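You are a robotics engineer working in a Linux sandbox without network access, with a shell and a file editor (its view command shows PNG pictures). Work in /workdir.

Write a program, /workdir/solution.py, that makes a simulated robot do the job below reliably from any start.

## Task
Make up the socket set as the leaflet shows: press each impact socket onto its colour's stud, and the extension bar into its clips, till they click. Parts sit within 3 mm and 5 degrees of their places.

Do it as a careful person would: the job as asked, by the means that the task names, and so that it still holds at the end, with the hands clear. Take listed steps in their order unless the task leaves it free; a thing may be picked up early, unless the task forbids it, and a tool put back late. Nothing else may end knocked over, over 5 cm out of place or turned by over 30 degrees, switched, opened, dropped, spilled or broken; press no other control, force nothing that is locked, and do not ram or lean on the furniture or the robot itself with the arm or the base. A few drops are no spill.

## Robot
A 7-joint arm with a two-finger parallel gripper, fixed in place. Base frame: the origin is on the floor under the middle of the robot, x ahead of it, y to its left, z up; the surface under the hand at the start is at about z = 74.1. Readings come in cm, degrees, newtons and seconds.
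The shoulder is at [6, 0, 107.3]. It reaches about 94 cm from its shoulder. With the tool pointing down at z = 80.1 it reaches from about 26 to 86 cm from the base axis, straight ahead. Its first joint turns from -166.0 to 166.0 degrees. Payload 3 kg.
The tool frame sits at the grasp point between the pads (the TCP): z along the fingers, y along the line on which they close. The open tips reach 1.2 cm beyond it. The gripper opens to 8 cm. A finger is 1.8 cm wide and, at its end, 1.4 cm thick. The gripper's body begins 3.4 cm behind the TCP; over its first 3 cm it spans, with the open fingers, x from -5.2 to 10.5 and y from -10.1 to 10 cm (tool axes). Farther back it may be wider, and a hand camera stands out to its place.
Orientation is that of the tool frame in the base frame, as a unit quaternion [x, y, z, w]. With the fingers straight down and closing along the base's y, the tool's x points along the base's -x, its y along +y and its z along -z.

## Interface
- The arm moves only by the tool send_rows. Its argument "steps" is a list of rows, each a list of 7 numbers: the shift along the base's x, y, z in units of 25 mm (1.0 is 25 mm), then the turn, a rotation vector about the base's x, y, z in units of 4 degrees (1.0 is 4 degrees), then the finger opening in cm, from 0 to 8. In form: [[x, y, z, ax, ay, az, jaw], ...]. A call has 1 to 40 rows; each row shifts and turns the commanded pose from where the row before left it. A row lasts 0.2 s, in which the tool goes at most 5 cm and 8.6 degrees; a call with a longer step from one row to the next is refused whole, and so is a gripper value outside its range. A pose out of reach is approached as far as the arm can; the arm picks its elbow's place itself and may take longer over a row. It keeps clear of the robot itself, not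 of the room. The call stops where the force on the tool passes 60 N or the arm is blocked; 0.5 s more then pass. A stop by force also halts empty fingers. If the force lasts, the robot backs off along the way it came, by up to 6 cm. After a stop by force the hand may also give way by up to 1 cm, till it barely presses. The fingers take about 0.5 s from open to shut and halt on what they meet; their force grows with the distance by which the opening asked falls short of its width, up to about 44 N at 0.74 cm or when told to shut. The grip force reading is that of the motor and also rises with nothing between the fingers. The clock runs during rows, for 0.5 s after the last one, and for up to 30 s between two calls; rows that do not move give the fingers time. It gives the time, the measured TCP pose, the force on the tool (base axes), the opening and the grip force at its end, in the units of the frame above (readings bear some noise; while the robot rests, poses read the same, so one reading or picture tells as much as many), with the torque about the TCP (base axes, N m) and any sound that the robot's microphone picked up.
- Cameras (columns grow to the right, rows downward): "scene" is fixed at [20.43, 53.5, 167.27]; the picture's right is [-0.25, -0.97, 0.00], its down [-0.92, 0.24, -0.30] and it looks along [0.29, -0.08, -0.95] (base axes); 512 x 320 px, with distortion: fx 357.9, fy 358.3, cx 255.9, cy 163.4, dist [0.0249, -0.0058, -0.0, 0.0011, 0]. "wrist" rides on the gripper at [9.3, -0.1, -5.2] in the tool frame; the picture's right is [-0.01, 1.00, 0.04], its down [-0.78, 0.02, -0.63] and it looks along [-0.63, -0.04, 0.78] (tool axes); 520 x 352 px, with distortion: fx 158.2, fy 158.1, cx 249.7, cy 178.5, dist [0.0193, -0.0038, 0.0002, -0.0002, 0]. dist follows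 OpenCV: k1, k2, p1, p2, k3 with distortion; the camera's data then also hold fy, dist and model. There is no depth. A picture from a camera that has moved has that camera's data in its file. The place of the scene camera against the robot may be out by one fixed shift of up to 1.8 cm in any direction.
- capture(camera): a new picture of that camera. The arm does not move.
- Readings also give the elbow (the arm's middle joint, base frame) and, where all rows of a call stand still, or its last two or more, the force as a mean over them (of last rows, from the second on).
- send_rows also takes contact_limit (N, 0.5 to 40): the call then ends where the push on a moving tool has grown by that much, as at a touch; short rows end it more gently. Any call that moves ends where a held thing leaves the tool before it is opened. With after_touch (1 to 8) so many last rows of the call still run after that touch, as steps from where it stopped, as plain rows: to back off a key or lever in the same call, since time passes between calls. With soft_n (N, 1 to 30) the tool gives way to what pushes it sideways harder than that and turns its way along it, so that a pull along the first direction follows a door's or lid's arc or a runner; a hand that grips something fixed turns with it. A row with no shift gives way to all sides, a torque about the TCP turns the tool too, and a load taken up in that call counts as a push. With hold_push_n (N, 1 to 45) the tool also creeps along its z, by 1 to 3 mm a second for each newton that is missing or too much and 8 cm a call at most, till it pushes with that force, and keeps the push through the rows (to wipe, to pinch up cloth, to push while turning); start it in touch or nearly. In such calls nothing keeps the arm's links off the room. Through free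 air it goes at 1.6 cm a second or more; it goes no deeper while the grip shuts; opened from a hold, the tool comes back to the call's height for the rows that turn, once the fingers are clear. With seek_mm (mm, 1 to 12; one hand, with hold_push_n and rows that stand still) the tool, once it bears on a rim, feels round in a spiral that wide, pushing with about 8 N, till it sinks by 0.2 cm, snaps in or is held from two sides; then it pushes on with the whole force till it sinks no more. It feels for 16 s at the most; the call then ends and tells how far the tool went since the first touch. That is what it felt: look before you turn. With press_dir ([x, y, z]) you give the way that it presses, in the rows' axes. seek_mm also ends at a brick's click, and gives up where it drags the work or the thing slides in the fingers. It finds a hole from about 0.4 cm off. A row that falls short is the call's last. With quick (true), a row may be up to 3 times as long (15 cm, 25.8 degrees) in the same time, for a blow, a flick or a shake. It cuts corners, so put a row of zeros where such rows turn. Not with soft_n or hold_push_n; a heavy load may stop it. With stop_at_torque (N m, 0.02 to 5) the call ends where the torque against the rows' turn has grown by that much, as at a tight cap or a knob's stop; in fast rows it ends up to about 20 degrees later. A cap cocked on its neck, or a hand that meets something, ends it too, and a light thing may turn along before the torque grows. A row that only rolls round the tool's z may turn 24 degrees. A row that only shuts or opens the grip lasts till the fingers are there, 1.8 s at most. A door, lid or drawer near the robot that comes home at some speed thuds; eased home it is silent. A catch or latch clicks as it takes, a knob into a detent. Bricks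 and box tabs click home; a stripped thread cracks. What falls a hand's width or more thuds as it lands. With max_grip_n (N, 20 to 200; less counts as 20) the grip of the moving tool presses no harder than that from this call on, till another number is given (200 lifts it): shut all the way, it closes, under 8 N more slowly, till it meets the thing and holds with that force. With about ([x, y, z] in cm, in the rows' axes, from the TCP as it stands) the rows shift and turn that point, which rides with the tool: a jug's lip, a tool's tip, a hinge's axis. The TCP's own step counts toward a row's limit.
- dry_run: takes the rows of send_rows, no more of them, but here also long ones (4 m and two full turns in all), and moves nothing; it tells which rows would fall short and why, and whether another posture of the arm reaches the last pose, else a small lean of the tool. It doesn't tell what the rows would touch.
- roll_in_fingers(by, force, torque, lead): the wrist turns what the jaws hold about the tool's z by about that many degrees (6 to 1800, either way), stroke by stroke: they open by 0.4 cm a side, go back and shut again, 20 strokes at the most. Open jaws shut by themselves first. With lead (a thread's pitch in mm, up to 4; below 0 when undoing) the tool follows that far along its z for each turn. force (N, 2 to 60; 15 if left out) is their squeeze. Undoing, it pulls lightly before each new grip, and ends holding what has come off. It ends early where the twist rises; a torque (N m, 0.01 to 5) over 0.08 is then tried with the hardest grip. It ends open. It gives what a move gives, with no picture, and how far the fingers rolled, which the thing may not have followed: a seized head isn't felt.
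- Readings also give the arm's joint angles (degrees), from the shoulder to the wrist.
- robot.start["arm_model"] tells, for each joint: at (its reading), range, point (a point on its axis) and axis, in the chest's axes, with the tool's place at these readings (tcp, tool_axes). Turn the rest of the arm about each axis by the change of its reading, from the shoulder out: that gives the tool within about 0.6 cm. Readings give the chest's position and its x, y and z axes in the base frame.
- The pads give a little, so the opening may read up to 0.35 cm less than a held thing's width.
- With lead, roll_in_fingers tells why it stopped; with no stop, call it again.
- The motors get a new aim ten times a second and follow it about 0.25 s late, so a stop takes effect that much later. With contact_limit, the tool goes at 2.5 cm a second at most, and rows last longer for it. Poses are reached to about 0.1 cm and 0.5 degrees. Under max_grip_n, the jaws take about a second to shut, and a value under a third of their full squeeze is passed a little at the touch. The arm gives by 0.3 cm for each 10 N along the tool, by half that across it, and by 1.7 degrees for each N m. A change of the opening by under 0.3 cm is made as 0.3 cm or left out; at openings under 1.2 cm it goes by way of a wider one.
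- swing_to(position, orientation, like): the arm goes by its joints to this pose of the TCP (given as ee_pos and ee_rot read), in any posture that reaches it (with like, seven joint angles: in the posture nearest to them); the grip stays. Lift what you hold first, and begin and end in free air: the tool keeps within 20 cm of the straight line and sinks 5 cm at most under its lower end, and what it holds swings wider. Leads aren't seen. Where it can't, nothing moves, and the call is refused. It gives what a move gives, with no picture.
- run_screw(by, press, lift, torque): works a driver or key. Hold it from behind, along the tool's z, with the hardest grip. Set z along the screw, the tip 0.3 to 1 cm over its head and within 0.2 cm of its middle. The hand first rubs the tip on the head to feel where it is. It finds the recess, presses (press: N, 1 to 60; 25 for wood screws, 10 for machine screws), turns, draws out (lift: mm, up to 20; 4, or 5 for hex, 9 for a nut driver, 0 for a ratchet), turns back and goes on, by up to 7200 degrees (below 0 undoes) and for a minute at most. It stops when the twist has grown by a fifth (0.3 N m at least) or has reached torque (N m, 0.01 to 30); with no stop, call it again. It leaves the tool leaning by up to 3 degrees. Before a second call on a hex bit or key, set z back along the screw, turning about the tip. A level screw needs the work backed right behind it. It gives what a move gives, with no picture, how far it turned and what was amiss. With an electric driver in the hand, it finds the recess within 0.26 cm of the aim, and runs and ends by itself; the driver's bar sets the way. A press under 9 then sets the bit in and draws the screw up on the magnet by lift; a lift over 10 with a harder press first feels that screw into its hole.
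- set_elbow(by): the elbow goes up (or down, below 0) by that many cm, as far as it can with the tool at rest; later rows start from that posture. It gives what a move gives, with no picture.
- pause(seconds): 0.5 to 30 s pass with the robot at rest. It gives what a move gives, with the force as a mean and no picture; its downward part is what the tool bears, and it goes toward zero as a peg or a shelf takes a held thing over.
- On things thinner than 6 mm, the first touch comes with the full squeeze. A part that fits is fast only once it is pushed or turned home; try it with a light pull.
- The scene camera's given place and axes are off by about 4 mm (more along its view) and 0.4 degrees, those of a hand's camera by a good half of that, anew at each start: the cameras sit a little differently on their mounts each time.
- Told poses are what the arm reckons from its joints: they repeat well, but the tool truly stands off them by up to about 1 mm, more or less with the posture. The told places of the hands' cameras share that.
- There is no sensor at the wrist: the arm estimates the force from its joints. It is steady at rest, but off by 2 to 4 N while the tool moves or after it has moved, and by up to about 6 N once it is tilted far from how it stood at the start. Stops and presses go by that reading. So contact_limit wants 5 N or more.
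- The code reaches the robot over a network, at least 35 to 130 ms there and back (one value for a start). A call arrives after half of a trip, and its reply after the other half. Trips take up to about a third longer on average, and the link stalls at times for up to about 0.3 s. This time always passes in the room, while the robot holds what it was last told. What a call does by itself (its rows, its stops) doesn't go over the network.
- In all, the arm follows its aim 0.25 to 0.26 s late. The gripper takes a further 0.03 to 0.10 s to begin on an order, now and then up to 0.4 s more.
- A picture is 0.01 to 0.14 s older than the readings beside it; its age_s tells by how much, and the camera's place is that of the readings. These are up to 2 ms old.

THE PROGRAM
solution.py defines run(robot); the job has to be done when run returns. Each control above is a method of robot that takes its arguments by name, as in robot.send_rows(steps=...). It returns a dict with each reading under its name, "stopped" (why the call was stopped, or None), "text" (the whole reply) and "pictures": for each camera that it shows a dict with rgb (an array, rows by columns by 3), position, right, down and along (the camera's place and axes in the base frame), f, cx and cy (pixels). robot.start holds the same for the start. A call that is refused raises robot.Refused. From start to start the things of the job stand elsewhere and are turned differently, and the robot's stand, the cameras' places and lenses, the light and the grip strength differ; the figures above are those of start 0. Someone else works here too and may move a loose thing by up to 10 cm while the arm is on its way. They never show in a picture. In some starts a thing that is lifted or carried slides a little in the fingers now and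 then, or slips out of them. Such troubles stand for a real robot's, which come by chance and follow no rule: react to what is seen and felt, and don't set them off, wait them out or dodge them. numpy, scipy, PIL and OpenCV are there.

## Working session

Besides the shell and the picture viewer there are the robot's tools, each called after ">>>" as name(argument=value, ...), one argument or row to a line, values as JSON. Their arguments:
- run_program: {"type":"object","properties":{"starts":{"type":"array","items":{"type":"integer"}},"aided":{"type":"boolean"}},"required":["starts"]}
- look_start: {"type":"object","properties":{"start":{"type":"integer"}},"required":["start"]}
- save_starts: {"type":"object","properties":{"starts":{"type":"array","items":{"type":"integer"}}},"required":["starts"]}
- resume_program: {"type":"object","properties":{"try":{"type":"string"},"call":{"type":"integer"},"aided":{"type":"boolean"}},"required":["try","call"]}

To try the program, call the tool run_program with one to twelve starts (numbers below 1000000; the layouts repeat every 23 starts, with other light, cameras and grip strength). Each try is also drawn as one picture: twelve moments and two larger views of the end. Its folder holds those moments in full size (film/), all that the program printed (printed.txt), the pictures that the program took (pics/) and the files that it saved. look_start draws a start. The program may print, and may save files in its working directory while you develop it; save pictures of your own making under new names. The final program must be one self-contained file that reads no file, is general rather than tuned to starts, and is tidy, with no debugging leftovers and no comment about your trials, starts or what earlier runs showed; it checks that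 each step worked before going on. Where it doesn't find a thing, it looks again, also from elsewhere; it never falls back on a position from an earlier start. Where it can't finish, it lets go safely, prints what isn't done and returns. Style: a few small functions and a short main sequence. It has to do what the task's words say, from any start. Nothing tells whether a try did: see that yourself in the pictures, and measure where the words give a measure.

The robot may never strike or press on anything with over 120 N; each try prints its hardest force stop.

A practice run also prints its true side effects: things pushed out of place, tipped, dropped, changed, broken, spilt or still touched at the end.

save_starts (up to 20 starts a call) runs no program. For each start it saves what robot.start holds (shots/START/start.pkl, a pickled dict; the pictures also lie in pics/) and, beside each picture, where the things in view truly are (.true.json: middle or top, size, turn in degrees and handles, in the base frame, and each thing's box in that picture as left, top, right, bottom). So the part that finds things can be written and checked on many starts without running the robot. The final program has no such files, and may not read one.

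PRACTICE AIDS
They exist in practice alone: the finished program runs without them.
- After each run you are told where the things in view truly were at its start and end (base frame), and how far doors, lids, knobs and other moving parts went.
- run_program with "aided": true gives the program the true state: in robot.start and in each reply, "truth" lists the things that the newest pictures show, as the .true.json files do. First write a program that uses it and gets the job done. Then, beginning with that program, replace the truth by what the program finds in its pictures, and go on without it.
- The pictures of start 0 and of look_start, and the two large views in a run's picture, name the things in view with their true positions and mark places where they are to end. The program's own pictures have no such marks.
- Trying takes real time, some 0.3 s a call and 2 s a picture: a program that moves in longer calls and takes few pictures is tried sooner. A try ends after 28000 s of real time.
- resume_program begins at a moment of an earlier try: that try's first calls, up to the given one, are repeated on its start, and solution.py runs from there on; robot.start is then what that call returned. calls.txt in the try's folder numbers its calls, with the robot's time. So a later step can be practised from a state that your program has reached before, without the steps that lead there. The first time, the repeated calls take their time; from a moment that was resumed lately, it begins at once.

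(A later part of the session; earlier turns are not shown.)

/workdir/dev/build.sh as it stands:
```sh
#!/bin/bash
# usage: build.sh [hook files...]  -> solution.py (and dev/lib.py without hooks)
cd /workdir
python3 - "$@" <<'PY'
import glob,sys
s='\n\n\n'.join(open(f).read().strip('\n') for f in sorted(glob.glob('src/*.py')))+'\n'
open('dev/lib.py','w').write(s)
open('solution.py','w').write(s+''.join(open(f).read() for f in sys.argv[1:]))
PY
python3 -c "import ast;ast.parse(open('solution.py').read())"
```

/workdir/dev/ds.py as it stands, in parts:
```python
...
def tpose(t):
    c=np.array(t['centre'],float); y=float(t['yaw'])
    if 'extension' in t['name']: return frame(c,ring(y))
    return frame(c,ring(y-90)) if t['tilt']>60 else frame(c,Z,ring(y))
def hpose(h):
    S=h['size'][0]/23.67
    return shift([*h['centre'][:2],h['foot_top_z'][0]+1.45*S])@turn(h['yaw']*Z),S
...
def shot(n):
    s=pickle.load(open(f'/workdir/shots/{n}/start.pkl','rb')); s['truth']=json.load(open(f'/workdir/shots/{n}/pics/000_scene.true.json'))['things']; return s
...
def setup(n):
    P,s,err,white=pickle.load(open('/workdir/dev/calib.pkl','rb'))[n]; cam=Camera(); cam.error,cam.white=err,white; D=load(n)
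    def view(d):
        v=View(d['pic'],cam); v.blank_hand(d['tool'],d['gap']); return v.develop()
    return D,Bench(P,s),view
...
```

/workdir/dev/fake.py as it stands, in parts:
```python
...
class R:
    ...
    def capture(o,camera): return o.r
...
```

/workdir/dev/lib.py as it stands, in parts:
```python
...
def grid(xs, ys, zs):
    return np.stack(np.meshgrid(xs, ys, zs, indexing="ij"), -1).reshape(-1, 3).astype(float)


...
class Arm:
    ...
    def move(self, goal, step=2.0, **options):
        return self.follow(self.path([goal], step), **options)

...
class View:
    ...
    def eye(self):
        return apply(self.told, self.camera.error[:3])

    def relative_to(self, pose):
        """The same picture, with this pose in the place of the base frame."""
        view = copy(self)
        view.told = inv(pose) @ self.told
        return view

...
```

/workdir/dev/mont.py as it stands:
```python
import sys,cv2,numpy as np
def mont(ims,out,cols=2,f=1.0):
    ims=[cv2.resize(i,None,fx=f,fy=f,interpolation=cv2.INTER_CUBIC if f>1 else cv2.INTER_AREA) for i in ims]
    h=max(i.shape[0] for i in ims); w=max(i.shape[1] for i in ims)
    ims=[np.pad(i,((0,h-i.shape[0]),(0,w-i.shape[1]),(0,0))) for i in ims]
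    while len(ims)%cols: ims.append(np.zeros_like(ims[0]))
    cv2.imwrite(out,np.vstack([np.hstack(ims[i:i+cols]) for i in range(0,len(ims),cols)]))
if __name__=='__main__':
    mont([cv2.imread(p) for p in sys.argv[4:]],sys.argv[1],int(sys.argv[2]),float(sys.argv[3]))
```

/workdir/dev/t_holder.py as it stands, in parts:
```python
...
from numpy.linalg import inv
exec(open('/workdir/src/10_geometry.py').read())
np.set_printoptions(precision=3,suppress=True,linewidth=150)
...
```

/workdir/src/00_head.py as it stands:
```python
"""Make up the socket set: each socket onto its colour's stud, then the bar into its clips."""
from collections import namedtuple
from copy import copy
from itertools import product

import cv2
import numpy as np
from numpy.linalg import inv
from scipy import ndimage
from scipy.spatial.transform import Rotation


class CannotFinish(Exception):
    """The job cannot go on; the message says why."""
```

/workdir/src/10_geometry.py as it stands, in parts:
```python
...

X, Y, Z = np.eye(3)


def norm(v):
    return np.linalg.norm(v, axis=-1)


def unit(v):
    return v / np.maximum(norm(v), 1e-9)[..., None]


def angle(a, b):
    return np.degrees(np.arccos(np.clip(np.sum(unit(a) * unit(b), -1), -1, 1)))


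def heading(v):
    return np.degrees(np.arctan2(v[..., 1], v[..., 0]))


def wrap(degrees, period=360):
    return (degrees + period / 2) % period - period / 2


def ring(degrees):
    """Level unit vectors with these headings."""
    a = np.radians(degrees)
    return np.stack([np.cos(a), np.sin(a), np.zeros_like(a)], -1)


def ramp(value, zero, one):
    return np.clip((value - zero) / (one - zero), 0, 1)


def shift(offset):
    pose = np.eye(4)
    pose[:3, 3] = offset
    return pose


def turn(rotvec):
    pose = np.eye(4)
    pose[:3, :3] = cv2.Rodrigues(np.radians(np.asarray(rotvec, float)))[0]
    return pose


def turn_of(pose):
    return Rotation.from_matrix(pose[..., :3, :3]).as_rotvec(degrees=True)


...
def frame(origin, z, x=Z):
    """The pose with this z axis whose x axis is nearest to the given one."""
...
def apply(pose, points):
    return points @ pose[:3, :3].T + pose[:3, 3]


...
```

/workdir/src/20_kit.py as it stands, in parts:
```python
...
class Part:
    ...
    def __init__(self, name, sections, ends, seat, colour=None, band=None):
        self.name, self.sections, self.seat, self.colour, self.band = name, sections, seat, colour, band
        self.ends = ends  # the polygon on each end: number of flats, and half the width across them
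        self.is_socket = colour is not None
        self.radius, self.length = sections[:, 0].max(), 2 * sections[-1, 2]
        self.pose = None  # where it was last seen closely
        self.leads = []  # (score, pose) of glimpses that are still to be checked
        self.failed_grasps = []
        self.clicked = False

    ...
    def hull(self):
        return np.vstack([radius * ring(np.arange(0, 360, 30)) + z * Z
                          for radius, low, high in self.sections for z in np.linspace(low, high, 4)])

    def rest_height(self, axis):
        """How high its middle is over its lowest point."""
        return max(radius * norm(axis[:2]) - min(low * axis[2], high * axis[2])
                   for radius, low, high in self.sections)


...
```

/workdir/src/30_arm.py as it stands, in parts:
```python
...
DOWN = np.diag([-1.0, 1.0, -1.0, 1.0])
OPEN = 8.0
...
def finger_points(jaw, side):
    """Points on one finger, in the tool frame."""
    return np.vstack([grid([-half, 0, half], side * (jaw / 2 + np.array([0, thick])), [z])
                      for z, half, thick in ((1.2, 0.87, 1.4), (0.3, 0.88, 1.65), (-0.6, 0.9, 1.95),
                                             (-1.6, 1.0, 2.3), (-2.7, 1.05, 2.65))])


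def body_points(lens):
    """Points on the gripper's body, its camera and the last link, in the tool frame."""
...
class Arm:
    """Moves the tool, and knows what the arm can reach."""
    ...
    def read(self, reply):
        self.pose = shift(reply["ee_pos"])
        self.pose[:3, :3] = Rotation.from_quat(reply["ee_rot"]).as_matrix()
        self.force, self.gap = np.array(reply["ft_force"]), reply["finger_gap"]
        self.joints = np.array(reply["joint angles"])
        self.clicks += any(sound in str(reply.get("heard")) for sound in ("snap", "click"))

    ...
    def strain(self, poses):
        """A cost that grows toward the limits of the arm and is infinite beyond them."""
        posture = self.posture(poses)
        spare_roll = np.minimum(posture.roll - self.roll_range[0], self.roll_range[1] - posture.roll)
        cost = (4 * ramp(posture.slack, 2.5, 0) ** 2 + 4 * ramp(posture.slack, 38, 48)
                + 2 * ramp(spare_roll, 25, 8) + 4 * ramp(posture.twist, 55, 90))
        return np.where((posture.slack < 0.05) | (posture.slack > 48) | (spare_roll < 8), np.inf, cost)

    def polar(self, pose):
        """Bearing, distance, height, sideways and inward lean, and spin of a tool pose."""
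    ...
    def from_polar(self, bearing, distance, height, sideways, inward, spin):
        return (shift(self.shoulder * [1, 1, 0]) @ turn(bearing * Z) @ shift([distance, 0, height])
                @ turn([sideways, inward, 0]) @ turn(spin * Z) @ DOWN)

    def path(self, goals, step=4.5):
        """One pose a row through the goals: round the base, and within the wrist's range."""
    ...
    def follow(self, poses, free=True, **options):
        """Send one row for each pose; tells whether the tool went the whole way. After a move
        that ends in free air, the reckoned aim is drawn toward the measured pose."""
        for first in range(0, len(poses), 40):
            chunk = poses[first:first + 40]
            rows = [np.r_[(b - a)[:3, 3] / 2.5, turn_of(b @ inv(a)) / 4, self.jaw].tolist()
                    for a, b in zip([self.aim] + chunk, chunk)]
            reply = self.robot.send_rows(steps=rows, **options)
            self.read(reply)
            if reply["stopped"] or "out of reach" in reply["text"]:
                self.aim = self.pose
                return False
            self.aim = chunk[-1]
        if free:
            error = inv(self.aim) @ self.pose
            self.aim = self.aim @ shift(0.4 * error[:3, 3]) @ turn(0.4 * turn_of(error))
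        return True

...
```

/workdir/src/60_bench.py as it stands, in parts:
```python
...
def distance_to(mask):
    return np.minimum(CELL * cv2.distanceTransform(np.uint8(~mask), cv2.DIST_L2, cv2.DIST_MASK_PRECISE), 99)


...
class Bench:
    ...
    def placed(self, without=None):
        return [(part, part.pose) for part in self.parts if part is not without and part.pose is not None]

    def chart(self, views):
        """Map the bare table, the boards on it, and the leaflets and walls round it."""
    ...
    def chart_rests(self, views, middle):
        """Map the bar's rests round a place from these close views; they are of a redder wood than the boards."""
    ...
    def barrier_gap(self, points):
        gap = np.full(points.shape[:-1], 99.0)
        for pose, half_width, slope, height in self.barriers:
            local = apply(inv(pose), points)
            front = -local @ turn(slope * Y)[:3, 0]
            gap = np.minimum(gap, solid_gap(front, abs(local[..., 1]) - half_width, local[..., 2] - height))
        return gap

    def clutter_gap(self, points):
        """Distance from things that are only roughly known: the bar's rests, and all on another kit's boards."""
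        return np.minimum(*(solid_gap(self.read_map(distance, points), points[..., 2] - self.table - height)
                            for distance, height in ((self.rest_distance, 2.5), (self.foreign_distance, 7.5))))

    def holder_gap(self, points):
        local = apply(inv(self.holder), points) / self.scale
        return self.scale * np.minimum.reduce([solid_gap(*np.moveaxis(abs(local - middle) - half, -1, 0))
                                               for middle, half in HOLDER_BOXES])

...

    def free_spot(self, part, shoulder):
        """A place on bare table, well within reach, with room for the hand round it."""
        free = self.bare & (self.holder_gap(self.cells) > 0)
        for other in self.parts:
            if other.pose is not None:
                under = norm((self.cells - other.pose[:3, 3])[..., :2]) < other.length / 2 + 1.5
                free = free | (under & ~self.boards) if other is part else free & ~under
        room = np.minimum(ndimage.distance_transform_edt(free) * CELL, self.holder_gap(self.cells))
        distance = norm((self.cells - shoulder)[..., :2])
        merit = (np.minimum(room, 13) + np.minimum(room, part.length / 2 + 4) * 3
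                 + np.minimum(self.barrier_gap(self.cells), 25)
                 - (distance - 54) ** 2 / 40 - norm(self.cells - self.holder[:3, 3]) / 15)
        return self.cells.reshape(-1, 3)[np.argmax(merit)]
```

```bash
cd /workdir
cat > src/70_plan.py <<'E'
# ---------------------------------------------------------------- planning

STANDOFF = 4.5  # the hand takes its last look from this far before a grasp
TRAVEL_HEIGHT = 7.0  # of the lowest point of hand and load over the table
Grasp = namedtuple("Grasp", "pose grip jaw cost")  # the grip is the part's pose in the tool frame


def hand_points(job, jaw):
    """Points on the hand and on its load, in the tool frame."""
    load = [apply(job.grip, job.load.hull())] if job.load else []
    return np.vstack([job.body, finger_points(jaw, -1), finger_points(jaw, 1)] + load)


def crowding(job, poses, jaw, load=None):
    """A cost for each tool pose that grows as hand or wrist come near to anything but the load."""
    def gap(points):
        placed = points @ poses[:, :3, :3].transpose(0, 2, 1) + poses[:, None, :3, 3]
        return job.bench.gap(placed, load).min(1), job.bench.clutter_gap(placed).min(1)

    fingers, finger_clutter = gap(np.vstack([finger_points(jaw, -1), finger_points(jaw, 1)]))
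    body, body_clutter = gap(job.body)
    posture = job.arm.posture(poses)
    back = unit(posture.elbow - posture.wrist)
    joints = np.stack([posture.wrist + aside * posture.hinge + along * back
                       for aside, along in ((0, 0), (7.5, 0), (6, 8), (3, 16), (0, 24))], 1)
    wrist = job.bench.gap(joints, load).min(1) - 5.5
    cost = (3 * ramp(fingers, 0.6, 0) ** 2 + 6 * ramp(np.minimum(body, wrist), 1.8, 0) ** 2
            + 30 * ramp(finger_clutter, 0.2, -0.6) + 10 * ramp(body_clutter, 0.8, -2))
    return np.where((fingers < 0.15) | (body < 0.4) | (wrist < 0.4), np.inf, cost)


def pose_cost(job, poses, jaw, load=None):
    poses = np.array(poses)
    cost = job.arm.strain(poses)
    reachable = np.isfinite(cost)
    if reachable.any():
        cost[reachable] += crowding(job, poses[reachable], jaw, load)
    return cost


def effort(arm, start, poses):
    """A small cost for turning the hand from one pose to each of the others."""
    poses = np.array(poses)
    roll = abs(arm.posture(poses).roll - arm.posture(start).roll)
    return (roll + 2 * angle(poses[:, :3, 2], start[:3, 2])) / 300


def raised(job, pose):
    """The tool pose, lifted as far as travelling asks."""
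    lowest = apply(pose, hand_points(job, OPEN))[:, 2].min()
    return shift(max(0, job.bench.table + TRAVEL_HEIGHT - lowest) * Z) @ pose


def plan_route(job, goal):
    """Rows to a raised goal: up and across, drawn in toward the base as far as tall things ask."""
    arm, bench = job.arm, job.bench
    points = hand_points(job, OPEN)
    ends = np.array([arm.polar(arm.aim), arm.polar(goal)])
    hang = max(-(points @ pose[2, :3]).min() for pose in [arm.aim] + arm.path([goal]))
    ends[:, 2] = np.maximum(ends[:, 2], bench.table + TRAVEL_HEIGHT + hang)
    routes = []
    for farthest, rise in ((np.inf, 0), (70, 0), (62, 0), (54, 0), (54, 6), (46, 6)):
        inner = ends + [0, 0, rise, 0, 0, 0]
        inner[:, 1] = np.minimum(inner[:, 1], farthest)
        stops = [arm.from_polar(*stop) for stop in (ends[0], *inner, ends[1])] + [goal]
        stops = [a for a, b in zip(stops, stops[1:]) if not np.allclose(a, b, atol=0.05)] + [goal]
        route = arm.path(stops, 3.5 if job.load else 4.5)
        room = min(bench.barrier_gap(apply(pose, points)).min() for pose in route)
        stretch = arm.posture(np.array(route)).slack.min()
        routes.append((len(route) / 100 - min(room, 2.5) - 5 * min(stretch, 0.3), route))
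    return min(routes, key=first)[1]


def plan_view(job, target, dislike, distance=17.0, spins=range(-90, 181, 45)):
    """A tool pose that shows the target well; dislike(sights) is a cost for each direction of sight."""
    arm, bench = job.arm, job.bench
    poses, sights, costs = [], [], []
    for inward, nod, spin, aside, farther in product((0, -20, -40), (0, 25), spins, (12, 25, 36), (0, 4, 9, 16, 30)):
        pose = arm.from_polar(heading(target - arm.shoulder), 0, 0, 0, inward, spin) @ turn(nod * Y)
        sights.append((pose @ turn(-aside * Y))[:3, 2])
        pose[:3, 3] = target - (distance + farther) * sights[-1] - pose[:3, :3] @ job.lens
        poses.append(pose)
        costs.append(farther / 4 + abs(aside - 30) / 25 + 10 * (raised(job, pose) - pose)[2, 3])
    sights = np.array(sights)
    costs = costs + dislike(sights) + pose_cost(job, poses, OPEN, job.load) + effort(arm, arm.aim, poses)
    costs += 3 * ramp(bench.gap(target - np.arange(4, 16)[:, None, None] * sights).min(0), 1.2, 0)
    costs += 6 * ramp(bench.barrier_gap(np.array([apply(pose, job.body) for pose in poses])).min(1), 4, 1)
    return raised(job, poses[np.argmin(costs)] if np.isfinite(costs.min()) else arm.aim)


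def socket_grasps(part):
    """Yields grasps across the socket from all sides, and by its two ends. A lying socket can
    also be taken askew: it swings into line as the fingers shut."""
    lying, middle = abs(part.pose[2, 2]) < 0.5, part.pose[:3, 3]
    base = part.pose if part.pose[2, 2] > 0.9 else frame(middle, part.pose[:3, 2])
    top = part.length / 2 - 0.7

    def askew(pose, skews, width, cost):
        for skew in skews:
            span = width / np.cos(np.radians(skew)) + 1.8 * np.tan(np.radians(abs(skew)))
            yield Grasp(shift(middle) @ turn(skew * Z) @ shift(-middle) @ pose, inv(pose) @ part.pose,
                        span, cost + abs(skew) / 6)

    for around, slant, flip in product(range(0, 360, 15), (0, 15, 30, 40, 45, 50, 60, 75, 90, 110, 130, 140), (0, 180)):
        side, hand = base @ turn(around * Z), turn(slant * Y) @ DOWN @ turn(flip * Z)
        if (side @ hand)[2, 2] < -0.58 and (slant or not flip):
            along = top if slant < 60 else -top if part.pose[2, 2] < -0.5 else 0
            for out in (0, 0.3, 0.6) if slant else (0,):
                yield from askew(side @ shift([out, 0, along]) @ hand,
                                 (0, -20, 20, -35, 35) if lying and not along else (0,), 2 * part.radius, out)
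    for around, flip, out in product(range(-50, 51, 10), (90, -90), (0.2, 0.6, 1.0) * int(lying)):
        pose = base @ turn(around * Z) @ shift(out * X) @ turn(90 * Y) @ DOWN @ turn(flip * Z)
        yield from askew(pose, (0, -10, 10, -20, 20), part.length, 1.5 + out)


def bar_grasps(part):
    """Yields grasps across the shaft, best at its middle and square to the flats of its ends."""
    level = frame(part.pose[:3, 3], part.pose[:3, 2])
    roll = wrap(heading((inv(level) @ part.pose)[:3, 0]), 90)
    for around, slant, flip, along, out in product((roll, 0, -20, 20, -35, 35, -48, 48), range(50, 131, 20), (0, 180),
                                                   (-0.2, -3.0, 2.0, 4.0), (0.35, 0.65)):
        hand = turn(slant * Y) @ DOWN @ turn(flip * Z)
        pose = level @ turn(around * Z) @ shift([out, 0, along]) @ hand
        sees_hole = hand[2, 0] < 0
        cost = abs(around - roll) / 30 + abs(slant - 90) / 15 + abs(along + 0.5) + out + (0 if sees_hole else 1.5)
        yield Grasp(pose, inv(pose) @ part.pose, 2 * part.sections[1, 0], cost)


def rate_grasps(job, part):
    """The feasible grasps of the part where it lies, with some play in the jaws, the cheapest first."""
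    poses, grips, spans, costs = map(np.array, zip(*(socket_grasps if part.is_socket else bar_grasps)(part)))
    costs = costs + effort(job.arm, job.arm.aim, poses)
    for failed in part.failed_grasps:
        costs += 8 * ramp(norm(turn_of(poses @ inv(failed))), 50, 0) * ramp(norm((poses - failed)[:, :3, 3]), 2.5, 1)
    grasps = []
    for span, (play, price) in product(set(spans), ((1.6, 0), (0.8, 1))):
        same = np.nonzero(spans == span)[0]
        total = costs[same] + price + pose_cost(job, poses[same], span + play)
        grasps += [Grasp(poses[i], grips[i], span + play, cost) for i, cost in zip(same, total) if cost < np.inf]
    return sorted(grasps, key=lambda grasp: grasp.cost)


def seat_places(job, part, grip):
    """Yields (part pose, cost) for the four ways in which the part fits its seat."""
    if not part.is_socket and abs(inv(grip)[2, 3]) > 0.9:
        return
    for quarter in range(0, 360, 90):
        place = job.bench.holder @ part.seat @ turn(quarter * Z)
        tilt = angle((place @ inv(grip))[:3, 2], -Z)
        if tilt < 25:
            yield place, tilt / 2 if part.is_socket else tilt / 10


def standing_places(job, part, grip):
    """Yields (part pose, cost) for standing a socket on the free spot; a slight lean rights itself."""
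    slant = angle(grip[:3, 2], -Z)
    if not part.is_socket or slant > 58:
        return
    for spin, tip in product(range(0, 360, 30), (0, 5, 10, 15) if slant > 25 else (0,)):
        place = turn(spin * Z) @ turn(tip * unit(np.cross(inv(grip)[:3, 2], -Z)))
        yield shift(job.spot + part.rest_height(place[:3, 2]) * Z) @ place, 8 + (tip / 7) ** 2


def lying_places(job, part, grip):
    """Yields (part pose, cost) for laying the part on the free spot, so that it is easy to take again."""
    if abs(grip[2, 2]) > 0.8:
        return
    held = inv(frame(grip[:3, 3], grip[:3, 2], -Z)) @ grip
    roll = 0 if part.is_socket else wrap(heading(held[:3, 0]), 90)
    levels = np.array([frame(job.spot + part.radius * Z, way) for way in ring(np.arange(0, 360, 30))])
    regrasps = levels @ shift([0.6, 0, 1.2]) @ turn((45 if part.is_socket else 90) * Y) @ DOWN
    for (level, sequel), share in product(zip(levels, pose_cost(job, regrasps, 4.0, part)), {1, 0.5, 0} if roll else {0}):
        yield level @ turn(-share * roll * Z) @ held, 17 + min(sequel, 12) / 2 + (1 - share) * abs(roll) / 15


ALL_PLACES = (seat_places, standing_places, lying_places)


def plan_place(job, part, grip, start, kinds=ALL_PLACES):
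    """The cheapest (cost, tool pose, kind) with which the part, so gripped, can be put somewhere."""
    options = [(place, cost, kind) for kind in kinds for place, cost in kind(job, part, grip)]
    if not options:
        return np.inf, None, None
    places, costs, kinds = zip(*options)
    tools = np.array(places) @ inv(grip)
    costs = costs + pose_cost(job, tools, part.width(grip) + 0.8, part) + effort(job.arm, start, tools)
    best = np.argmin(costs)
    return costs[best], tools[best], kinds[best]


def plan_grasp(job, part):
    """The grasp that brings the part to its seat, or else a step nearer to that; or None."""
    best, least, tried = None, np.inf, Counter()
    for grasp in rate_grasps(job, part):
        if grasp.cost >= least:
            break
        family = (*np.round(grasp.grip[:3, 2], 1), round(inv(grasp.grip)[2, 3]))
        if tried[family] >= (3 if part.is_socket and grasp.grip[2, 2] > -0.9 else 24):
            continue
        before = pose_cost(job, [grasp.pose @ shift(-back * Z) for back in (1.5, 3, STANDOFF)], grasp.jaw).max()
        if before < np.inf:
            tried[family] += 1
            cost = grasp.cost + before / 4 + plan_place(job, part, grasp.grip, grasp.pose)[0]
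            if cost < least:
                best, least = grasp, cost
    return best
E
python3 - <<'E'
s=open('src/00_head.py').read()
s=s.replace("import namedtuple","import Counter, namedtuple").replace("from itertools import product","from itertools import product\nfrom operator import itemgetter")
open('src/00_head.py','w').write(s)
s=open('src/10_geometry.py').read()
s=s.replace("X, Y, Z = np.eye(3)\n","X, Y, Z = np.eye(3)\nfirst = itemgetter(0)\n")
open('src/10_geometry.py','w').write(s)
s=open('src/30_arm.py').read()
s=s.replace("for first in range(0, len(poses), 40):\n            chunk = poses[first:first + 40]","for start in range(0, len(poses), 40):\n            chunk = poses[start:start + 40]")
open('src/30_arm.py','w').write(s)
s=open('src/20_kit.py').read()
s=s.replace('''    def rest_height(self, axis):''','''    def width(self, grip):
        """How far apart the fingers stand when it has this pose between them."""
        return self.length if abs(grip[1, 2]) > 0.7 else 2 * np.median(self.sections[:, 0])

    def rest_height(self, axis):''')
s=s.replace("self.pose = None  # where it was last seen closely","self.pose = None  # where it is thought to lie")
s=s.replace("self.leads = []  # (score, pose) of glimpses that are still to be checked","self.leads = []  # other poses at which it seemed to show, the likeliest first")
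open('src/20_kit.py','w').write(s)
s=open('src/60_bench.py').read()
s=s.replace('''        return [(part, part.pose) for part in self.parts if part is not without and part.pose is not None]''','''        return [(part, self.holder @ part.seat if part.clicked else part.pose)
                for part in self.parts if part is not without and (part.clicked or part.pose is not None)]''')
i=s.index("    def free_spot")
s=s[:i]+'''    def free_spot(self, part, shoulder):
        """A place on bare table, well within reach, with room for the hand round it."""
        spots = self.cells[self.bare]
        room = np.minimum(distance_to(~self.bare)[self.bare], self.holder_gap(spots))
        for other, pose in self.placed(part):
            room = np.minimum(room, other.gap(pose, spots) - 1)
        merit = (np.minimum(room, 12) + np.minimum(room, part.length / 2 + 4) * 3
                 + np.minimum(self.barrier_gap(spots), 25) + np.minimum(self.clutter_gap(spots), 12)
                 - (norm((spots - shoulder)[:, :2]) - 54) ** 2 / 40 - norm(spots - self.holder[:3, 3]) / 15)
        return spots[np.argmax(merit)]
'''
open('src/60_bench.py','w').write(s)
E
dev/build.sh; cd dev; cat > t10.py <<'E'
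from ds import *
from multiprocessing import Pool
class R_: pass
def mkjob(n):
    D,b,view=setup(n); j=R_(); r=R_(); r.start=shot(n); j.arm=Arm(r); j.load=None; j.bench=b
    j.lens=apply(inv(j.arm.pose),r.start['pictures']['wrist']['position']); j.body=body_points(j.lens)
    b.holder=hpose(D[0]['all']['socket holder'])[0]; b.chart([view(d) for d in D[:6]])
    for p in b.parts: p.pose=tpose(D[5]['all'][p.name])
    b.chart_rests([view(d) for d in D if d['tag'] in('look extension bar','pre extension bar')],b.parts[-1].pose[:3,3])
    return j
def one(n):
    j=mkjob(n); b=j.bench; msg='%2d'%n; t0=time.time()
    for p in b.parts:
        m=''
        for k in range(5):
            j.spot=b.free_spot(p,j.arm.shoulder); g=plan_grasp(j,p)
            if g is None: m+=' NONE'; break
            c,tool,kind=plan_place(j,p,g.grip,g.pose); sk=norm(turn_of(inv(g.pose)@p.pose@inv(g.grip)))
            m+=' %s%d%s(%.0f,%.0f)'%(kind.__name__[:2],round(angle(g.grip[:3,2],-Z)),('e' if abs(g.grip[1,2])>.7 else '')+('k%d'%round(sk) if sk>1 else ''),g.cost,c); p.pose=tool@g.grip
            if kind is seat_places: break
            if kind is standing_places: p.pose=frame(j.spot+p.length/2*Z,Z,p.pose[:3,0])
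        p.clicked=True
        if 'ly' in m or 'NONE' in m or k>1 or (k and int(p.name[:2])>21) or g.cost>6: msg+=' | '+p.name[:2]+m
    return msg+' %.0fs'%(time.time()-t0)
if __name__=='__main__':
    for m in Pool(2).imap(one,range(23)): print(m)
E
python3 t10.py
```

```text
 0 | 17 ly90(1,23) ly90(1,23) ly90(1,23) ly90(1,23) ly90(1,23) | 15 ly90ek10(9,23) st45(2,10) se0(0,0) | 21 ly90(1,23) st50(1,12) se0(0,0) 11s
 1 | 22 st30(8,8) se0(0,0) | 17 ly90(1,23) st50(5,12) se0(0,0) | 15 ly90e(2,23) st50(8,12) se0(0,0) | 21 ly90(1,23) st50(2,12) se0(0,0) | 19 ly75(1,23) st40(3,9) se0(0,0) | ex ly90(7,17) se90(3,0) 12s
 2 | 17 ly90e(4,23) st50(3,11) se0(0,0) | 15 NONE | 21 ly90e(8,23) st45(2,9) se0(0,0) 9s
 3 | 15 NONE | 19 ly90(1,23) st40(3,9) se0(0,0) 9s
 4 | 24 st40(2,9) se0(0,0) | 17 ly90e(4,23) st50(3,11) se0(0,0) | 15 ly90e(3,23) st45(2,10) se0(0,0) | 19 ly90(1,23) st45(2,10) se0(0,0) | ex ly90(6,17) se90(1,0) 11s
 5 | 24 st50(6,9) se0(0,0) | 27 st40(7,9) se0(0,0) | 17 ly90e(7,23) st50(4,11) se0(0,0) | 15 ly90(1,23) ly90(1,23) ly90(1,23) ly90(1,23) ly90(1,23) 13s
 6 | 30 st30(0,8) se0(0,0) | 21 ly90e(2,23) st50(4,11) se0(0,0) | ex ly90(5,17) se90(1,1) 11s
 7 | 24 st40(2,9) se0(0,0) | 19 ly90(1,23) st50(5,12) se0(0,0) | ex ly90(6,17) se90(1,0) 9s
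 8 | 17 ly90ek10(5,23) ly110(1,23) ly110(1,23) ly110(1,23) ly110(1,23) | 15 ly90(1,23) ly90(1,23) ly90(1,23) ly90(1,23) ly90(1,23) | 21 ly90(1,23) st40(3,9) se0(0,0) | 19 ly90e(2,23) ly110(1,23) ly110(1,23) ly110(1,23) ly110(1,23) 19s
 9 | 24 st30(1,8) se0(0,0) | 15 ly90e(4,23) st40(6,9) se0(0,0) 9s
10 | 24 st45(4,9) se0(0,0) | 17 ly90(1,23) st45(2,9) se0(0,0) | 15 ly90(1,23) st45(2,9) se0(0,0) | 21 ly90e(2,23) st45(1,9) se0(0,0) | 19 ly90(0,23) st50(4,10) se0(0,0) 13s
11 | 17 ly90(1,23) st45(4,10) se0(0,0) | 15 ly90(1,23) st45(5,10) se0(0,0) 9s
12 | 17 ly90e(2,23) st45(2,10) se0(0,0) | 15 ly60(2,24) st50(2,11) se0(0,0) | 19 ly90ek10(11,23) ly90(0,23) ly90(0,23) ly90(0,23) ly90(0,23) | ex ly90(7,19) ly90(2,18) ly90(2,18) ly90(2,18) ly90(2,18) 21s
13 | 15 ly90(2,23) st50(2,12) se0(0,3) | 21 ly90(1,23) st50(1,12) se0(0,0) | 19 ly110(3,23) st50(1,12) se0(0,0) | ex ly90(4,17) se90(1,0) 14s
14 | 15 NONE 6s
15 | 17 NONE | 21 ly90(2,23) st40(3,9) se0(0,0) | 19 ly90(1,23) st50(3,12) se0(0,0) | ex ly90(5,17) se90(1,1) 9s
16 | 22 st45(4,8) se0(0,1) | 17 ly90(1,23) st45(2,9) se0(0,0) | 21 ly90(0,23) st45(1,9) se0(0,0) 13s
17 | 17 ly90(1,23) st45(2,10) se0(0,0) | 21 ly90(1,23) st45(1,9) se0(0,0) | 19 ly90(0,23) st45(1,10) se0(0,0) 11s
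18 9s
19 | 17 ly90(1,23) st45(2,10) se0(0,0) | 19 ly75(1,23) st45(2,10) se0(0,0) 10s
20 | 30 st45(3,8) se0(0,0) | 17 ly90ek20(8,23) st45(2,10) se0(0,0) | 15 ly90(1,23) st40(8,9) se0(0,0) | 21 ly90(0,23) st50(1,11) se0(0,0) | 19 ly90(0,23) st40(7,9) se0(0,0) 11s
21 | 15 ly75(1,24) st50(8,12) se0(0,0) | 21 ly90(0,23) st50(7,12) se0(0,0) | 19 ly90(1,23) st40(3,9) se0(0,0) 11s
22 | 22 st40(1,8) se0(0,0) | 30 st45(6,8) se0(0,0) | 21 ly90ek20(7,23) st50(6,11) se0(0,0) 8s
```

```bash
cd /workdir && sed -i 's|turn((45 if part.is_socket else 90) \* Y) @ DOWN$|turn((45 if part.is_socket else 90) * Y) @ DOWN @ turn(180 * Z)|' src/70_plan.py && dev/build.sh && cd dev && cat > t11.py <<'E'
from t10 import *
import lib
for n,nm in ((2,'15'),(3,'15'),(14,'15'),(15,'17')):
    j=mkjob(n); b=j.bench
    for p in b.parts:
        if p.name[:2]==nm: break
        p.clicked=True
    q=min([q for q in b.barriers if q.lean],key=lambda q:norm((q.pose-p.pose)[:3,3])); E=inv(q.pose)
    print(n,'part',(E@p.pose)[:3,3],heading((E@p.pose)[:3,2]).round(),'others',[(o.name[:2],((E@P)[:2,3]-(E@p.pose)[:2,3]).round().tolist()) for o,P in b.placed(p) if norm((P-p.pose)[:3,3])<18],'holder gap',b.holder_gap(p.pose[None,:3,3]))
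    G=list(socket_grasps(p)); R=[]
    for g in G:
        jaw=g.jaw+.8; f=b.gap(apply(g.pose,np.vstack([finger_points(jaw,-1),finger_points(jaw,1)])),p).min(); bd=b.gap(apply(g.pose,j.body),p).min(); po=j.arm.posture(g.pose)
        R.append((min(f-.15,bd-.4,po.slack),f,bd,po.slack,float(j.arm.strain(g.pose)),pose_cost(j,[g.pose],jaw)[0],p.gap(p.pose,apply(g.pose,np.vstack([finger_points(jaw,-1),finger_points(jaw,1)]))).min(),*j.arm.polar(g.pose)[3:],*g.grip[:3,2],g.cost))
    R=np.array(R); print(R[np.argsort(-R[:,0])[:4]].round(1))
E
python3 t11.py
```

```text
2 part [ -3.52 -11.35   1.21] 22.0 others [('24', [-7.0, 12.0]), ('30', [-10.0, 1.0]), ('27', [-9.0, 7.0])] holder gap [7.27]
[[ -0.2   0.6   0.2   7.4   0.    inf   0.4   0.    0.    9.7  -1.   -0.   -0.    3.9]
 [ -0.3   0.3   0.1   7.3   0.    inf   0.4   0.    0.    9.7  -1.   -0.   -0.    3.6]
 [ -0.3   0.4   0.1  12.8   1.9   inf   0.3   3.4 -19.7 189.7   0.9  -0.    0.3   3.9]
 [ -0.4   0.    0.    7.3   0.    inf   0.4   0.    0.    9.7  -1.   -0.   -0.    3.3]]
3 part [-3.23 -1.81  1.19] -163.0 others [('24', [-9.0, 6.0]), ('22', [-8.0, 11.0]), ('30', [-10.0, -5.0]), ('27', [-9.0, 1.0]), ('17', [-14.0, 6.0])] holder gap [6.44]
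[[  0.2   0.3   0.6  11.4   0.    3.6   0.3  -1.8 -29.9 176.6  -0.9  -0.   -0.5   3.9]
 [ -0.1   0.    0.6  11.    0.    inf   0.3  -1.8 -29.9 176.6  -0.9  -0.   -0.5   3.6]
 [ -0.4  -0.3   0.6  10.7   0.2   inf   0.3  -1.8 -29.9 176.6  -0.9  -0.   -0.5   3.3]
 [ -0.5  -0.3  -0.1   6.8   0.    inf   0.4  15.   -0.9  -3.3   1.   -0.   -0.    3.9]]
14 part [-4.04 11.81  1.36] -130.0 others [('24', [-7.0, -10.0]), ('22', [-7.0, -4.0]), ('27', [-7.0, -15.0]), ('17', [-13.0, -10.0]), ('ex', [-10.0, 12.0])] holder gap [4.46]
[[ -0.4  -0.3   0.3   4.4   1.    inf   0.4  -7.7 -19.7 204.7  -1.   -0.   -0.3   3.9]
 [ -0.6  -0.4  -0.    3.6   0.    inf   0.5 -12.5 -17.    9.7   1.    0.   -0.3   6.4]
 [ -0.6  -0.4   0.2   3.6   0.    inf   0.5 -12.5 -17.  189.7  -1.   -0.   -0.3   6.4]
 [ -0.6   0.1  -0.2   3.3   0.    inf   0.4 -12.1 -15.9 142.8   0.    1.   -0.    3.4]]
15 part [-3.63 -6.05  1.25] -130.0 others [('24', [-9.0, 9.0]), ('22', [-9.0, 15.0]), ('30', [-9.0, -1.0]), ('27', [-9.0, 4.0])] holder gap [6.62]
[[  -0.6   -0.1   -0.2    4.8    inf    inf    0.4  -20.   -34.6 -210.     0.     1.    -0.     3.4]
 [  -0.6   -0.1   -0.2    9.7    3.     inf    0.6  -13.7  -37.6  160.     0.     1.    -0.     5. ]
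 [  -0.6    0.4   -0.2   10.9    0.     inf    0.6   -6.8  -18.8  160.    -0.     1.    -0.     5.4]
 [  -0.7    0.    -0.3   10.7    0.     inf    0.6   -6.8  -18.8  160.    -0.     1.    -0.     5. ]]
```

```bash
cd /workdir && python3 - <<'E'
s=open('src/70_plan.py').read()
i,k=s.index("def socket_grasps"),s.index("def bar_grasps")
s=s[:i]+'''def socket_grasps(part):
    """Yields grasps across the socket from all sides: near its top where that helps to stand it up."""
    base = part.pose if part.pose[2, 2] > 0.9 else frame(part.pose[:3, 3], part.pose[:3, 2])
    top = part.length / 2 - 0.7
    for around, slant, flip in product(range(0, 360, 15), (0, 15, 30, 40, 45, 50, 70, 90, 110, 130, 140), (0, 180)):
        side, hand = base @ turn(around * Z), turn(slant * Y) @ DOWN @ turn(flip * Z)
        if (side @ hand)[2, 2] < -0.58 and (slant or not flip):
            along = top if slant < 60 else -top if part.pose[2, 2] < -0.5 else 0
            for out in (0, 0.3, 0.6) if slant else (0,):
                pose = side @ shift([out, 0, along]) @ hand
                yield Grasp(pose, inv(pose) @ part.pose, 2 * part.radius, out)


def cramped_grasps(part):
    """Yields more grasps for a lying socket: by its ends, off its middle, and askew, from
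    where it swings into line as the fingers shut."""
    level = frame(part.pose[:3, 3], part.pose[:3, 2])
    outline = grid([0], np.linspace(-1, 1, 15) * part.radius, np.linspace(-0.5, 0.5, 21) * part.length)
    ways = [*product([0], (0, -20, 20, -30, 30, -40, 40), (0, -0.5, 0.5, -1, 1)),
            *product([90], (0, -12, 12, -24, 24), (0, -0.5, 0.5))]
    for square, skew, aside in ways:
        aligned, askew = (level @ turn(way * X) @ shift(aside * Z) for way in (square, square + skew))
        points = apply(inv(askew) @ level, outline)
        across = points[abs(points[:, 2]) < 1, 1]
        askew = askew @ shift((across.min() + across.max()) / 2 * Y)
        for bank, slant, flip, out in product((0,) if square else (0, -15, 15), range(40, 141, 10), (0, 180), (0.3, 0.65)):
            hand = shift(out * X) @ turn(bank * Z) @ turn(slant * Y) @ DOWN @ turn(flip * Z)
            cost = 1 + square / 90 + abs(skew) / 6 + abs(aside) + out + abs(bank) / 15
            yield Grasp(askew @ hand, inv(aligned @ hand) @ part.pose, round(np.ptp(across), 1), cost)


'''+s[k:]
s=s.replace('''def rate_grasps(job, part):
    """The feasible grasps of the part where it lies, with some play in the jaws, the cheapest first."""
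    poses, grips, spans, costs = map(np.array, zip(*(socket_grasps if part.is_socket else bar_grasps)(part)))''','''def rate_grasps(job, part, grasps):
    """Those of the grasps that are feasible, with some play in the jaws, the cheapest first."""
    poses, grips, spans, costs = map(np.array, zip(*grasps))''')
i=s.index("def plan_grasp")
s=s[:i]+'''def best_grasp(job, part, grasps):
    """The (cost, grasp) that is cheapest along with the place to which it can bring the part."""
    least, best, tried = np.inf, None, Counter()
    for grasp in rate_grasps(job, part, grasps):
        family = (*np.round(grasp.grip[:3, 2], 1), round(inv(grasp.grip)[2, 3]))
        if grasp.cost >= least or sum(tried.values()) > 250:
            break
        if tried[family] < (3 if part.is_socket and grasp.grip[2, 2] > -0.9 else 24):
            before = pose_cost(job, [grasp.pose @ shift(-back * Z) for back in (1.5, 3, STANDOFF)], grasp.jaw).max()
            tried[family] += before < np.inf
            cost = grasp.cost + before / 4 + plan_place(job, part, grasp.grip, grasp.pose)[0]
            least, best = min((least, best), (cost, grasp), key=first)
    return least, best


def plan_grasp(job, part):
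    """The grasp that brings the part to its seat, or else a step nearer to that; or None."""
    cost, grasp = best_grasp(job, part, (socket_grasps if part.is_socket else bar_grasps)(part))
    if cost > 20 and part.is_socket and abs(part.pose[2, 2]) < 0.5:
        cost, grasp = min((cost, grasp), best_grasp(job, part, cramped_grasps(part)), key=first)
    return grasp
'''
open('src/70_plan.py','w').write(s)
E
dev/build.sh; cd dev; sed -i 's/G=list(socket_grasps(p))/G=list(cramped_grasps(p))/' t11.py; python3 t11.py; python3 t10.py
```

```text
2 part [ -3.52 -11.35   1.21] 22.0 others [('24', [-7.0, 12.0]), ('30', [-10.0, 1.0]), ('27', [-9.0, 7.0])] holder gap [7.27]
[[  0.5   0.7   1.2   8.3   0.    1.    0.4   0.    0.   10.   -1.   -0.   -0.    6. ]
 [  0.3   0.7   0.7   7.8   0.    2.4   0.4   0.    0.    9.9  -1.   -0.   -0.    5.5]
 [  0.2   0.4   0.7  13.4   0.    2.9   0.4  -5.4 -29.5 169.6   0.9   0.    0.5   9.3]
 [  0.2   0.4   0.7  15.1   0.    3.2   0.2  -5.3 -29.5 169.7   0.9   0.    0.5   8.8]]
3 part [-3.23 -1.81  1.19] -163.0 others [('24', [-9.0, 6.0]), ('22', [-8.0, 11.0]), ('30', [-10.0, -5.0]), ('27', [-9.0, 1.0]), ('17', [-14.0, 6.0])] holder gap [6.44]
[[  0.3   0.6   0.7   7.9   0.    2.3   0.5   0.    0.   -3.3   1.    0.   -0.    6. ]
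 [  0.2   0.4   0.9  11.9   0.    1.9   0.5  -1.8 -29.9 176.5  -0.9  -0.   -0.5   5.5]
 [  0.2   0.4   0.6  11.4   0.    3.6   0.3  -1.8 -29.9 176.6  -0.9  -0.   -0.5   5. ]
 [  0.1   0.3   0.6   7.9   0.    3.5   0.4   0.    0.   -3.3   1.    0.   -0.    5.6]]
14 part [-4.04 11.81  1.36] -130.0 others [('24', [-7.0, -10.0]), ('22', [-7.0, -4.0]), ('27', [-7.0, -15.0]), ('17', [-13.0, -10.0]), ('ex', [-10.0, 12.0])] holder gap [4.46]
[[  0.3   0.5   0.7   5.2   inf   inf   0.4   6.5 -29.3 192.4  -0.9  -0.   -0.5   7.6]
 [  0.1   0.5   0.5   5.4   0.3   3.9   0.4   1.3 -30.  182.6  -0.9  -0.   -0.5   9.3]
 [  0.    0.2   0.7   5.1   inf   inf   0.3   6.5 -29.3 192.4  -0.9  -0.   -0.5   7.3]
 [  0.    0.2   0.5   5.3   0.3   5.7   0.2   1.3 -30.  182.6  -0.9  -0.   -0.5   9. ]]
15 part [-3.63 -6.05  1.25] -130.0 others [('24', [-9.0, 9.0]), ('22', [-9.0, 15.0]), ('30', [-9.0, -1.0]), ('27', [-9.0, 4.0])] holder gap [6.62]
[[   0.     0.4    0.4   10.3    0.     3.7    0.5   -8.2  -28.9  164.2    0.     1.    -0.     7.2]
 [  -0.1    0.1    0.4   10.1    0.1    inf    0.5   -8.2  -28.9  164.2    0.     1.    -0.     6.8]
 [  -0.1    0.4    0.3    8.7    inf    inf    0.5  -10.9  -38.5 -195.8    0.     1.     0.     7.2]
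 [  -0.1    0.6    0.3    9.2    0.     inf    0.3    1.8   -9.8   10.2    1.     0.    -0.2    8.8]]
 0 | 17 ly90(1,18) st45(2,11) se0(0,0) | 15 NONE | 21 ly90(1,17) st40(2,9) se0(0,0) 5s
 1 | 22 st30(8,8) se0(0,0) | 17 ly90(1,18) st45(2,11) se0(0,0) | 15 ly90e(3,18) st45(2,11) se0(0,0) | 21 ly90(1,17) st40(2,9) se0(0,0) | 19 ly70(1,18) st40(3,9) se0(0,0) | ex ly90(7,17) se90(1,1) 10s
 2 | 17 ly90e(4,18) st45(3,10) se0(0,0) | 15 ly90k20(7,18) st45(2,9) se0(0,0) | 21 ly90k20(6,17) st45(1,9) se0(0,0) 12s
 3 | 15 ly90k20(8,18) st45(3,11) se0(0,0) | 19 ly90(1,17) st40(3,9) se0(0,0) 8s
 4 | 24 st40(2,9) se0(0,0) | 17 ly90e(5,18) st45(2,10) se0(0,0) | 15 ly100(3,18) st45(2,10) se0(0,0) | 19 ly90(1,17) st45(2,10) se0(0,0) | ex ly90(6,17) se90(1,0) 12s
 5 | 24 st50(6,9) se0(0,0) | 27 st40(7,9) se0(0,0) | 15 ly90(1,17) st45(1,10) se0(0,0) 7s
 6 | 30 st30(0,8) se0(0,0) | 21 ly90e(3,17) st45(1,10) se0(0,0) | ex ly90(5,17) se90(1,1) 12s
 7 | 24 st40(2,9) se0(0,0) | 19 ly90(1,17) st40(3,9) se0(0,0) | ex ly90(6,17) se90(1,0) 6s
 8 | 17 ly90e(6,18) st45(2,11) se0(0,0) | 15 ly90(1,18) st45(2,11) se0(0,0) | 21 ly90(1,17) st40(3,9) se0(0,0) | 19 ly90e(3,17) st40(3,9) se0(0,0) 10s
 9 | 24 st30(1,8) se0(0,0) | 15 ly90e(5,17) st45(2,10) se0(0,0) 9s
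10 | 24 st45(4,9) se0(0,0) | 17 ly90(1,17) st45(2,9) se0(0,0) | 15 ly90(1,17) st45(2,9) se0(0,0) | 21 ly90e(3,17) st45(1,9) se0(0,0) | 19 ly90(0,17) st45(1,9) se0(0,0) 12s
11 | 17 ly90(1,18) st45(2,10) se0(0,0) | 15 ly90(1,18) st45(3,10) se0(0,0) 6s
12 | 17 ly90e(3,17) st45(2,10) se0(0,0) | 15 ly70(2,18) st45(2,10) se0(0,0) | 21 ly90e(3,17) st40(3,9) se0(0,0) | 19 NONE | ex ly90(7,18) ly90(2,18) ly90(2,18) ly90(2,18) ly90(2,18) 19s
13 | 17 ly90(1,18) st45(2,11) se0(0,1) | 15 ly90(2,18) st45(2,11) se0(0,3) | 21 ly90(1,17) st40(2,9) se0(0,0) | 19 ly120(2,18) st40(3,9) se0(0,0) | ex ly90(4,17) se90(1,0) 13s
14 | 15 NONE 5s
15 | 17 NONE | 21 ly90(2,17) st40(3,9) se0(0,0) | 19 ly90(1,17) st45(2,11) se0(0,0) | ex ly90(5,17) se90(1,1) 7s
16 | 22 st45(4,8) se0(0,1) | 17 ly90(1,17) st45(2,9) se0(0,0) | 21 ly90(0,17) st45(1,9) se0(0,0) 10s
17 | 17 ly90(1,17) st45(2,10) se0(0,0) | 21 ly90(1,17) st45(1,9) se0(0,0) | 19 ly90(0,17) st45(1,10) se0(0,0) 7s
18 11s
19 | 17 ly90(1,17) st50(1,11) se0(0,0) | 19 ly70(1,17) st45(2,10) se0(0,0) 6s
20 | 30 st45(3,8) se0(0,0) | 17 ly90ek24(8,18) st45(2,10) se0(0,0) | 15 ly90(1,17) st45(2,10) se0(0,0) | 21 ly90(0,17) st40(2,9) se0(0,0) | 19 ly90(0,17) st45(2,10) se0(0,0) 8s
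21 | 15 ly90(2,18) st45(2,10) se0(0,0) | 21 ly90(0,17) st40(2,9) se0(0,0) | 19 ly90(1,17) st40(3,9) se0(0,0) 10s
22 | 22 st40(1,8) se0(0,0) | 30 st45(6,8) se0(0,0) 9s
```

```bash
cd /workdir; ls runs/004_start0 runs/004_start0/film runs/006_start9 runs/006_start9/pics runs/007_start28/pics| head -80; python3 -c "
import cv2,glob
for f in sorted(glob.glob('runs/004_start0/film/*'))[:1]+glob.glob('runs/004_start0/*.png'): print(f,cv2.imread(f).shape)"
```

```text
runs/004_start0:
calls.txt
film
film.png
pics
printed.txt
solution.py

runs/004_start0/film:
00_0s.png
01_0s.png
02_6s.png
03_6s.png
04_12s.png
05_12s.png
06_18s.png
07_18s.png
08_23s.png
09_23s.png
10_23s.png
11_23s.png

runs/006_start9:
calls.txt
film
film.png
pics
printed.txt
solution.py

runs/006_start9/pics:
000_scene.json
000_scene.png
000_wrist.json
000_wrist.png

runs/007_start28/pics:
000_scene.json
000_scene.png
000_wrist.json
000_wrist.png
071_wrist.json
071_wrist.png
074_wrist.json
074_wrist.png
runs/004_start0/film/00_0s.png (400, 640, 3)
runs/004_start0/film.png (1000, 1280, 3)
```

```bash
cd /workdir; rm -f v/a.png; python3 dev/mont.py v/a.png 3 0.85 $(ls runs/012_start2/film/* | sed -n '3p;5p;6p;8p;9p;11p')
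```

```text
(no output)
```

View /workdir/v/a.png

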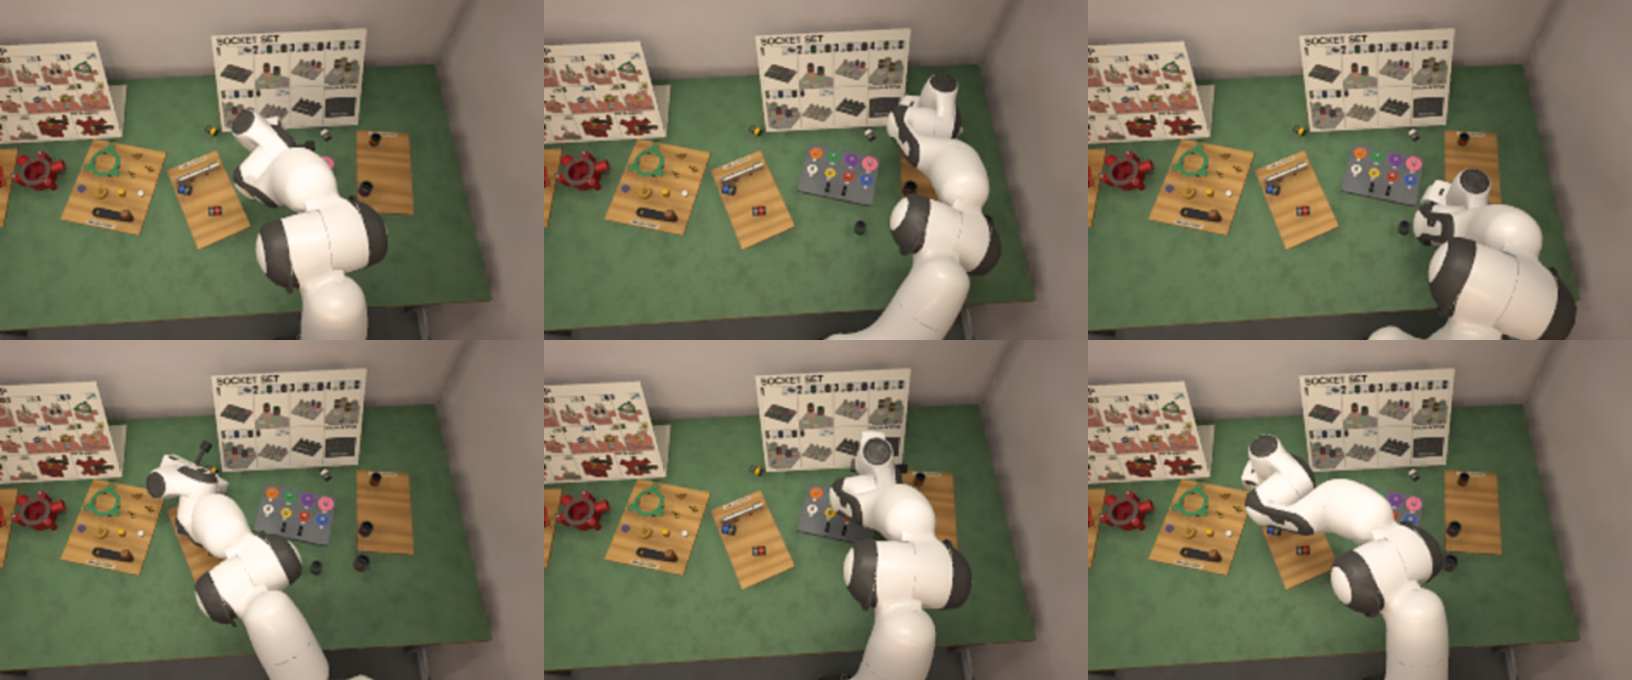

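```bash
cd /workdir; cat > dev/hand.py <<'E'

import pickle
def run(robot):
    arm=Arm(robot); D=[]
    for spin in (0,90,45):
        arm.move(arm.from_polar(66,58,136,0,-80,spin),4.5)
        D.append((robot.capture(camera='scene')['pictures']['scene'],arm.pose))
    pickle.dump((D,apply(inv(Arm(robot).pose),robot.start['pictures']['wrist']['position'])),open('data.pkl','wb'))
E
dev/build.sh dev/hand.py
```

```text
(no output)
```

>>> run_program(
  starts=[0],
  aided=true,
)

```text
start 0: the program ran to its end; ended at 11 s after 6 calls; force stops 0; side effects: none; picture: runs/014_start0/film.png
truly, at the start (base frame, cm): socket holder middle [48.8, 53.4, 75.8], turned -42.0 degrees; fifteen-millimetre impact socket middle [58.8, 63.2, 75.3], turned 29.0 degrees; seventeen-millimetre impact socket middle [43.9, 41.1, 75.3], turned 141.0 degrees; nineteen-millimetre impact socket middle [46.0, 35.3, 75.4], turned 178.0 degrees; twenty-one-millimetre impact socket middle [36.6, 70.9, 76.4], turned -170.0 degrees; twenty-two-millimetre impact socket middle [25.8, 56.4, 76.8], turned 48.0 degrees; twenty-four-millimetre impact socket middle [63.2, 28.7, 76.9], turned 54.0 degrees; twenty-seven-millimetre impact socket middle [36.5, 40.1, 76.0], turned -20.0 degrees; thirty-millimetre impact socket middle [72.2, 34.8, 76.9], turned 0.0 degrees; long extension bar middle [55.2, 23.9, 76.5], turned -41.0 degrees; socket set parts board middle [60.4, 29.9, 75.2], turned -41.0 degrees
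truly, at the end (base frame, cm): socket holder middle [48.8, 53.4, 75.8], turned -42.0 degrees; fifteen-millimetre impact socket middle [58.8, 63.2, 75.3], turned 29.0 degrees; seventeen-millimetre impact socket middle [43.9, 41.1, 75.3], turned 141.0 degrees; twenty-one-millimetre impact socket middle [36.6, 70.9, 76.4], turned -170.0 degrees; twenty-two-millimetre impact socket middle [25.8, 56.4, 76.8], turned 48.0 degrees; thirty-millimetre impact socket middle [72.2, 34.8, 76.9], turned 0.0 degrees
```

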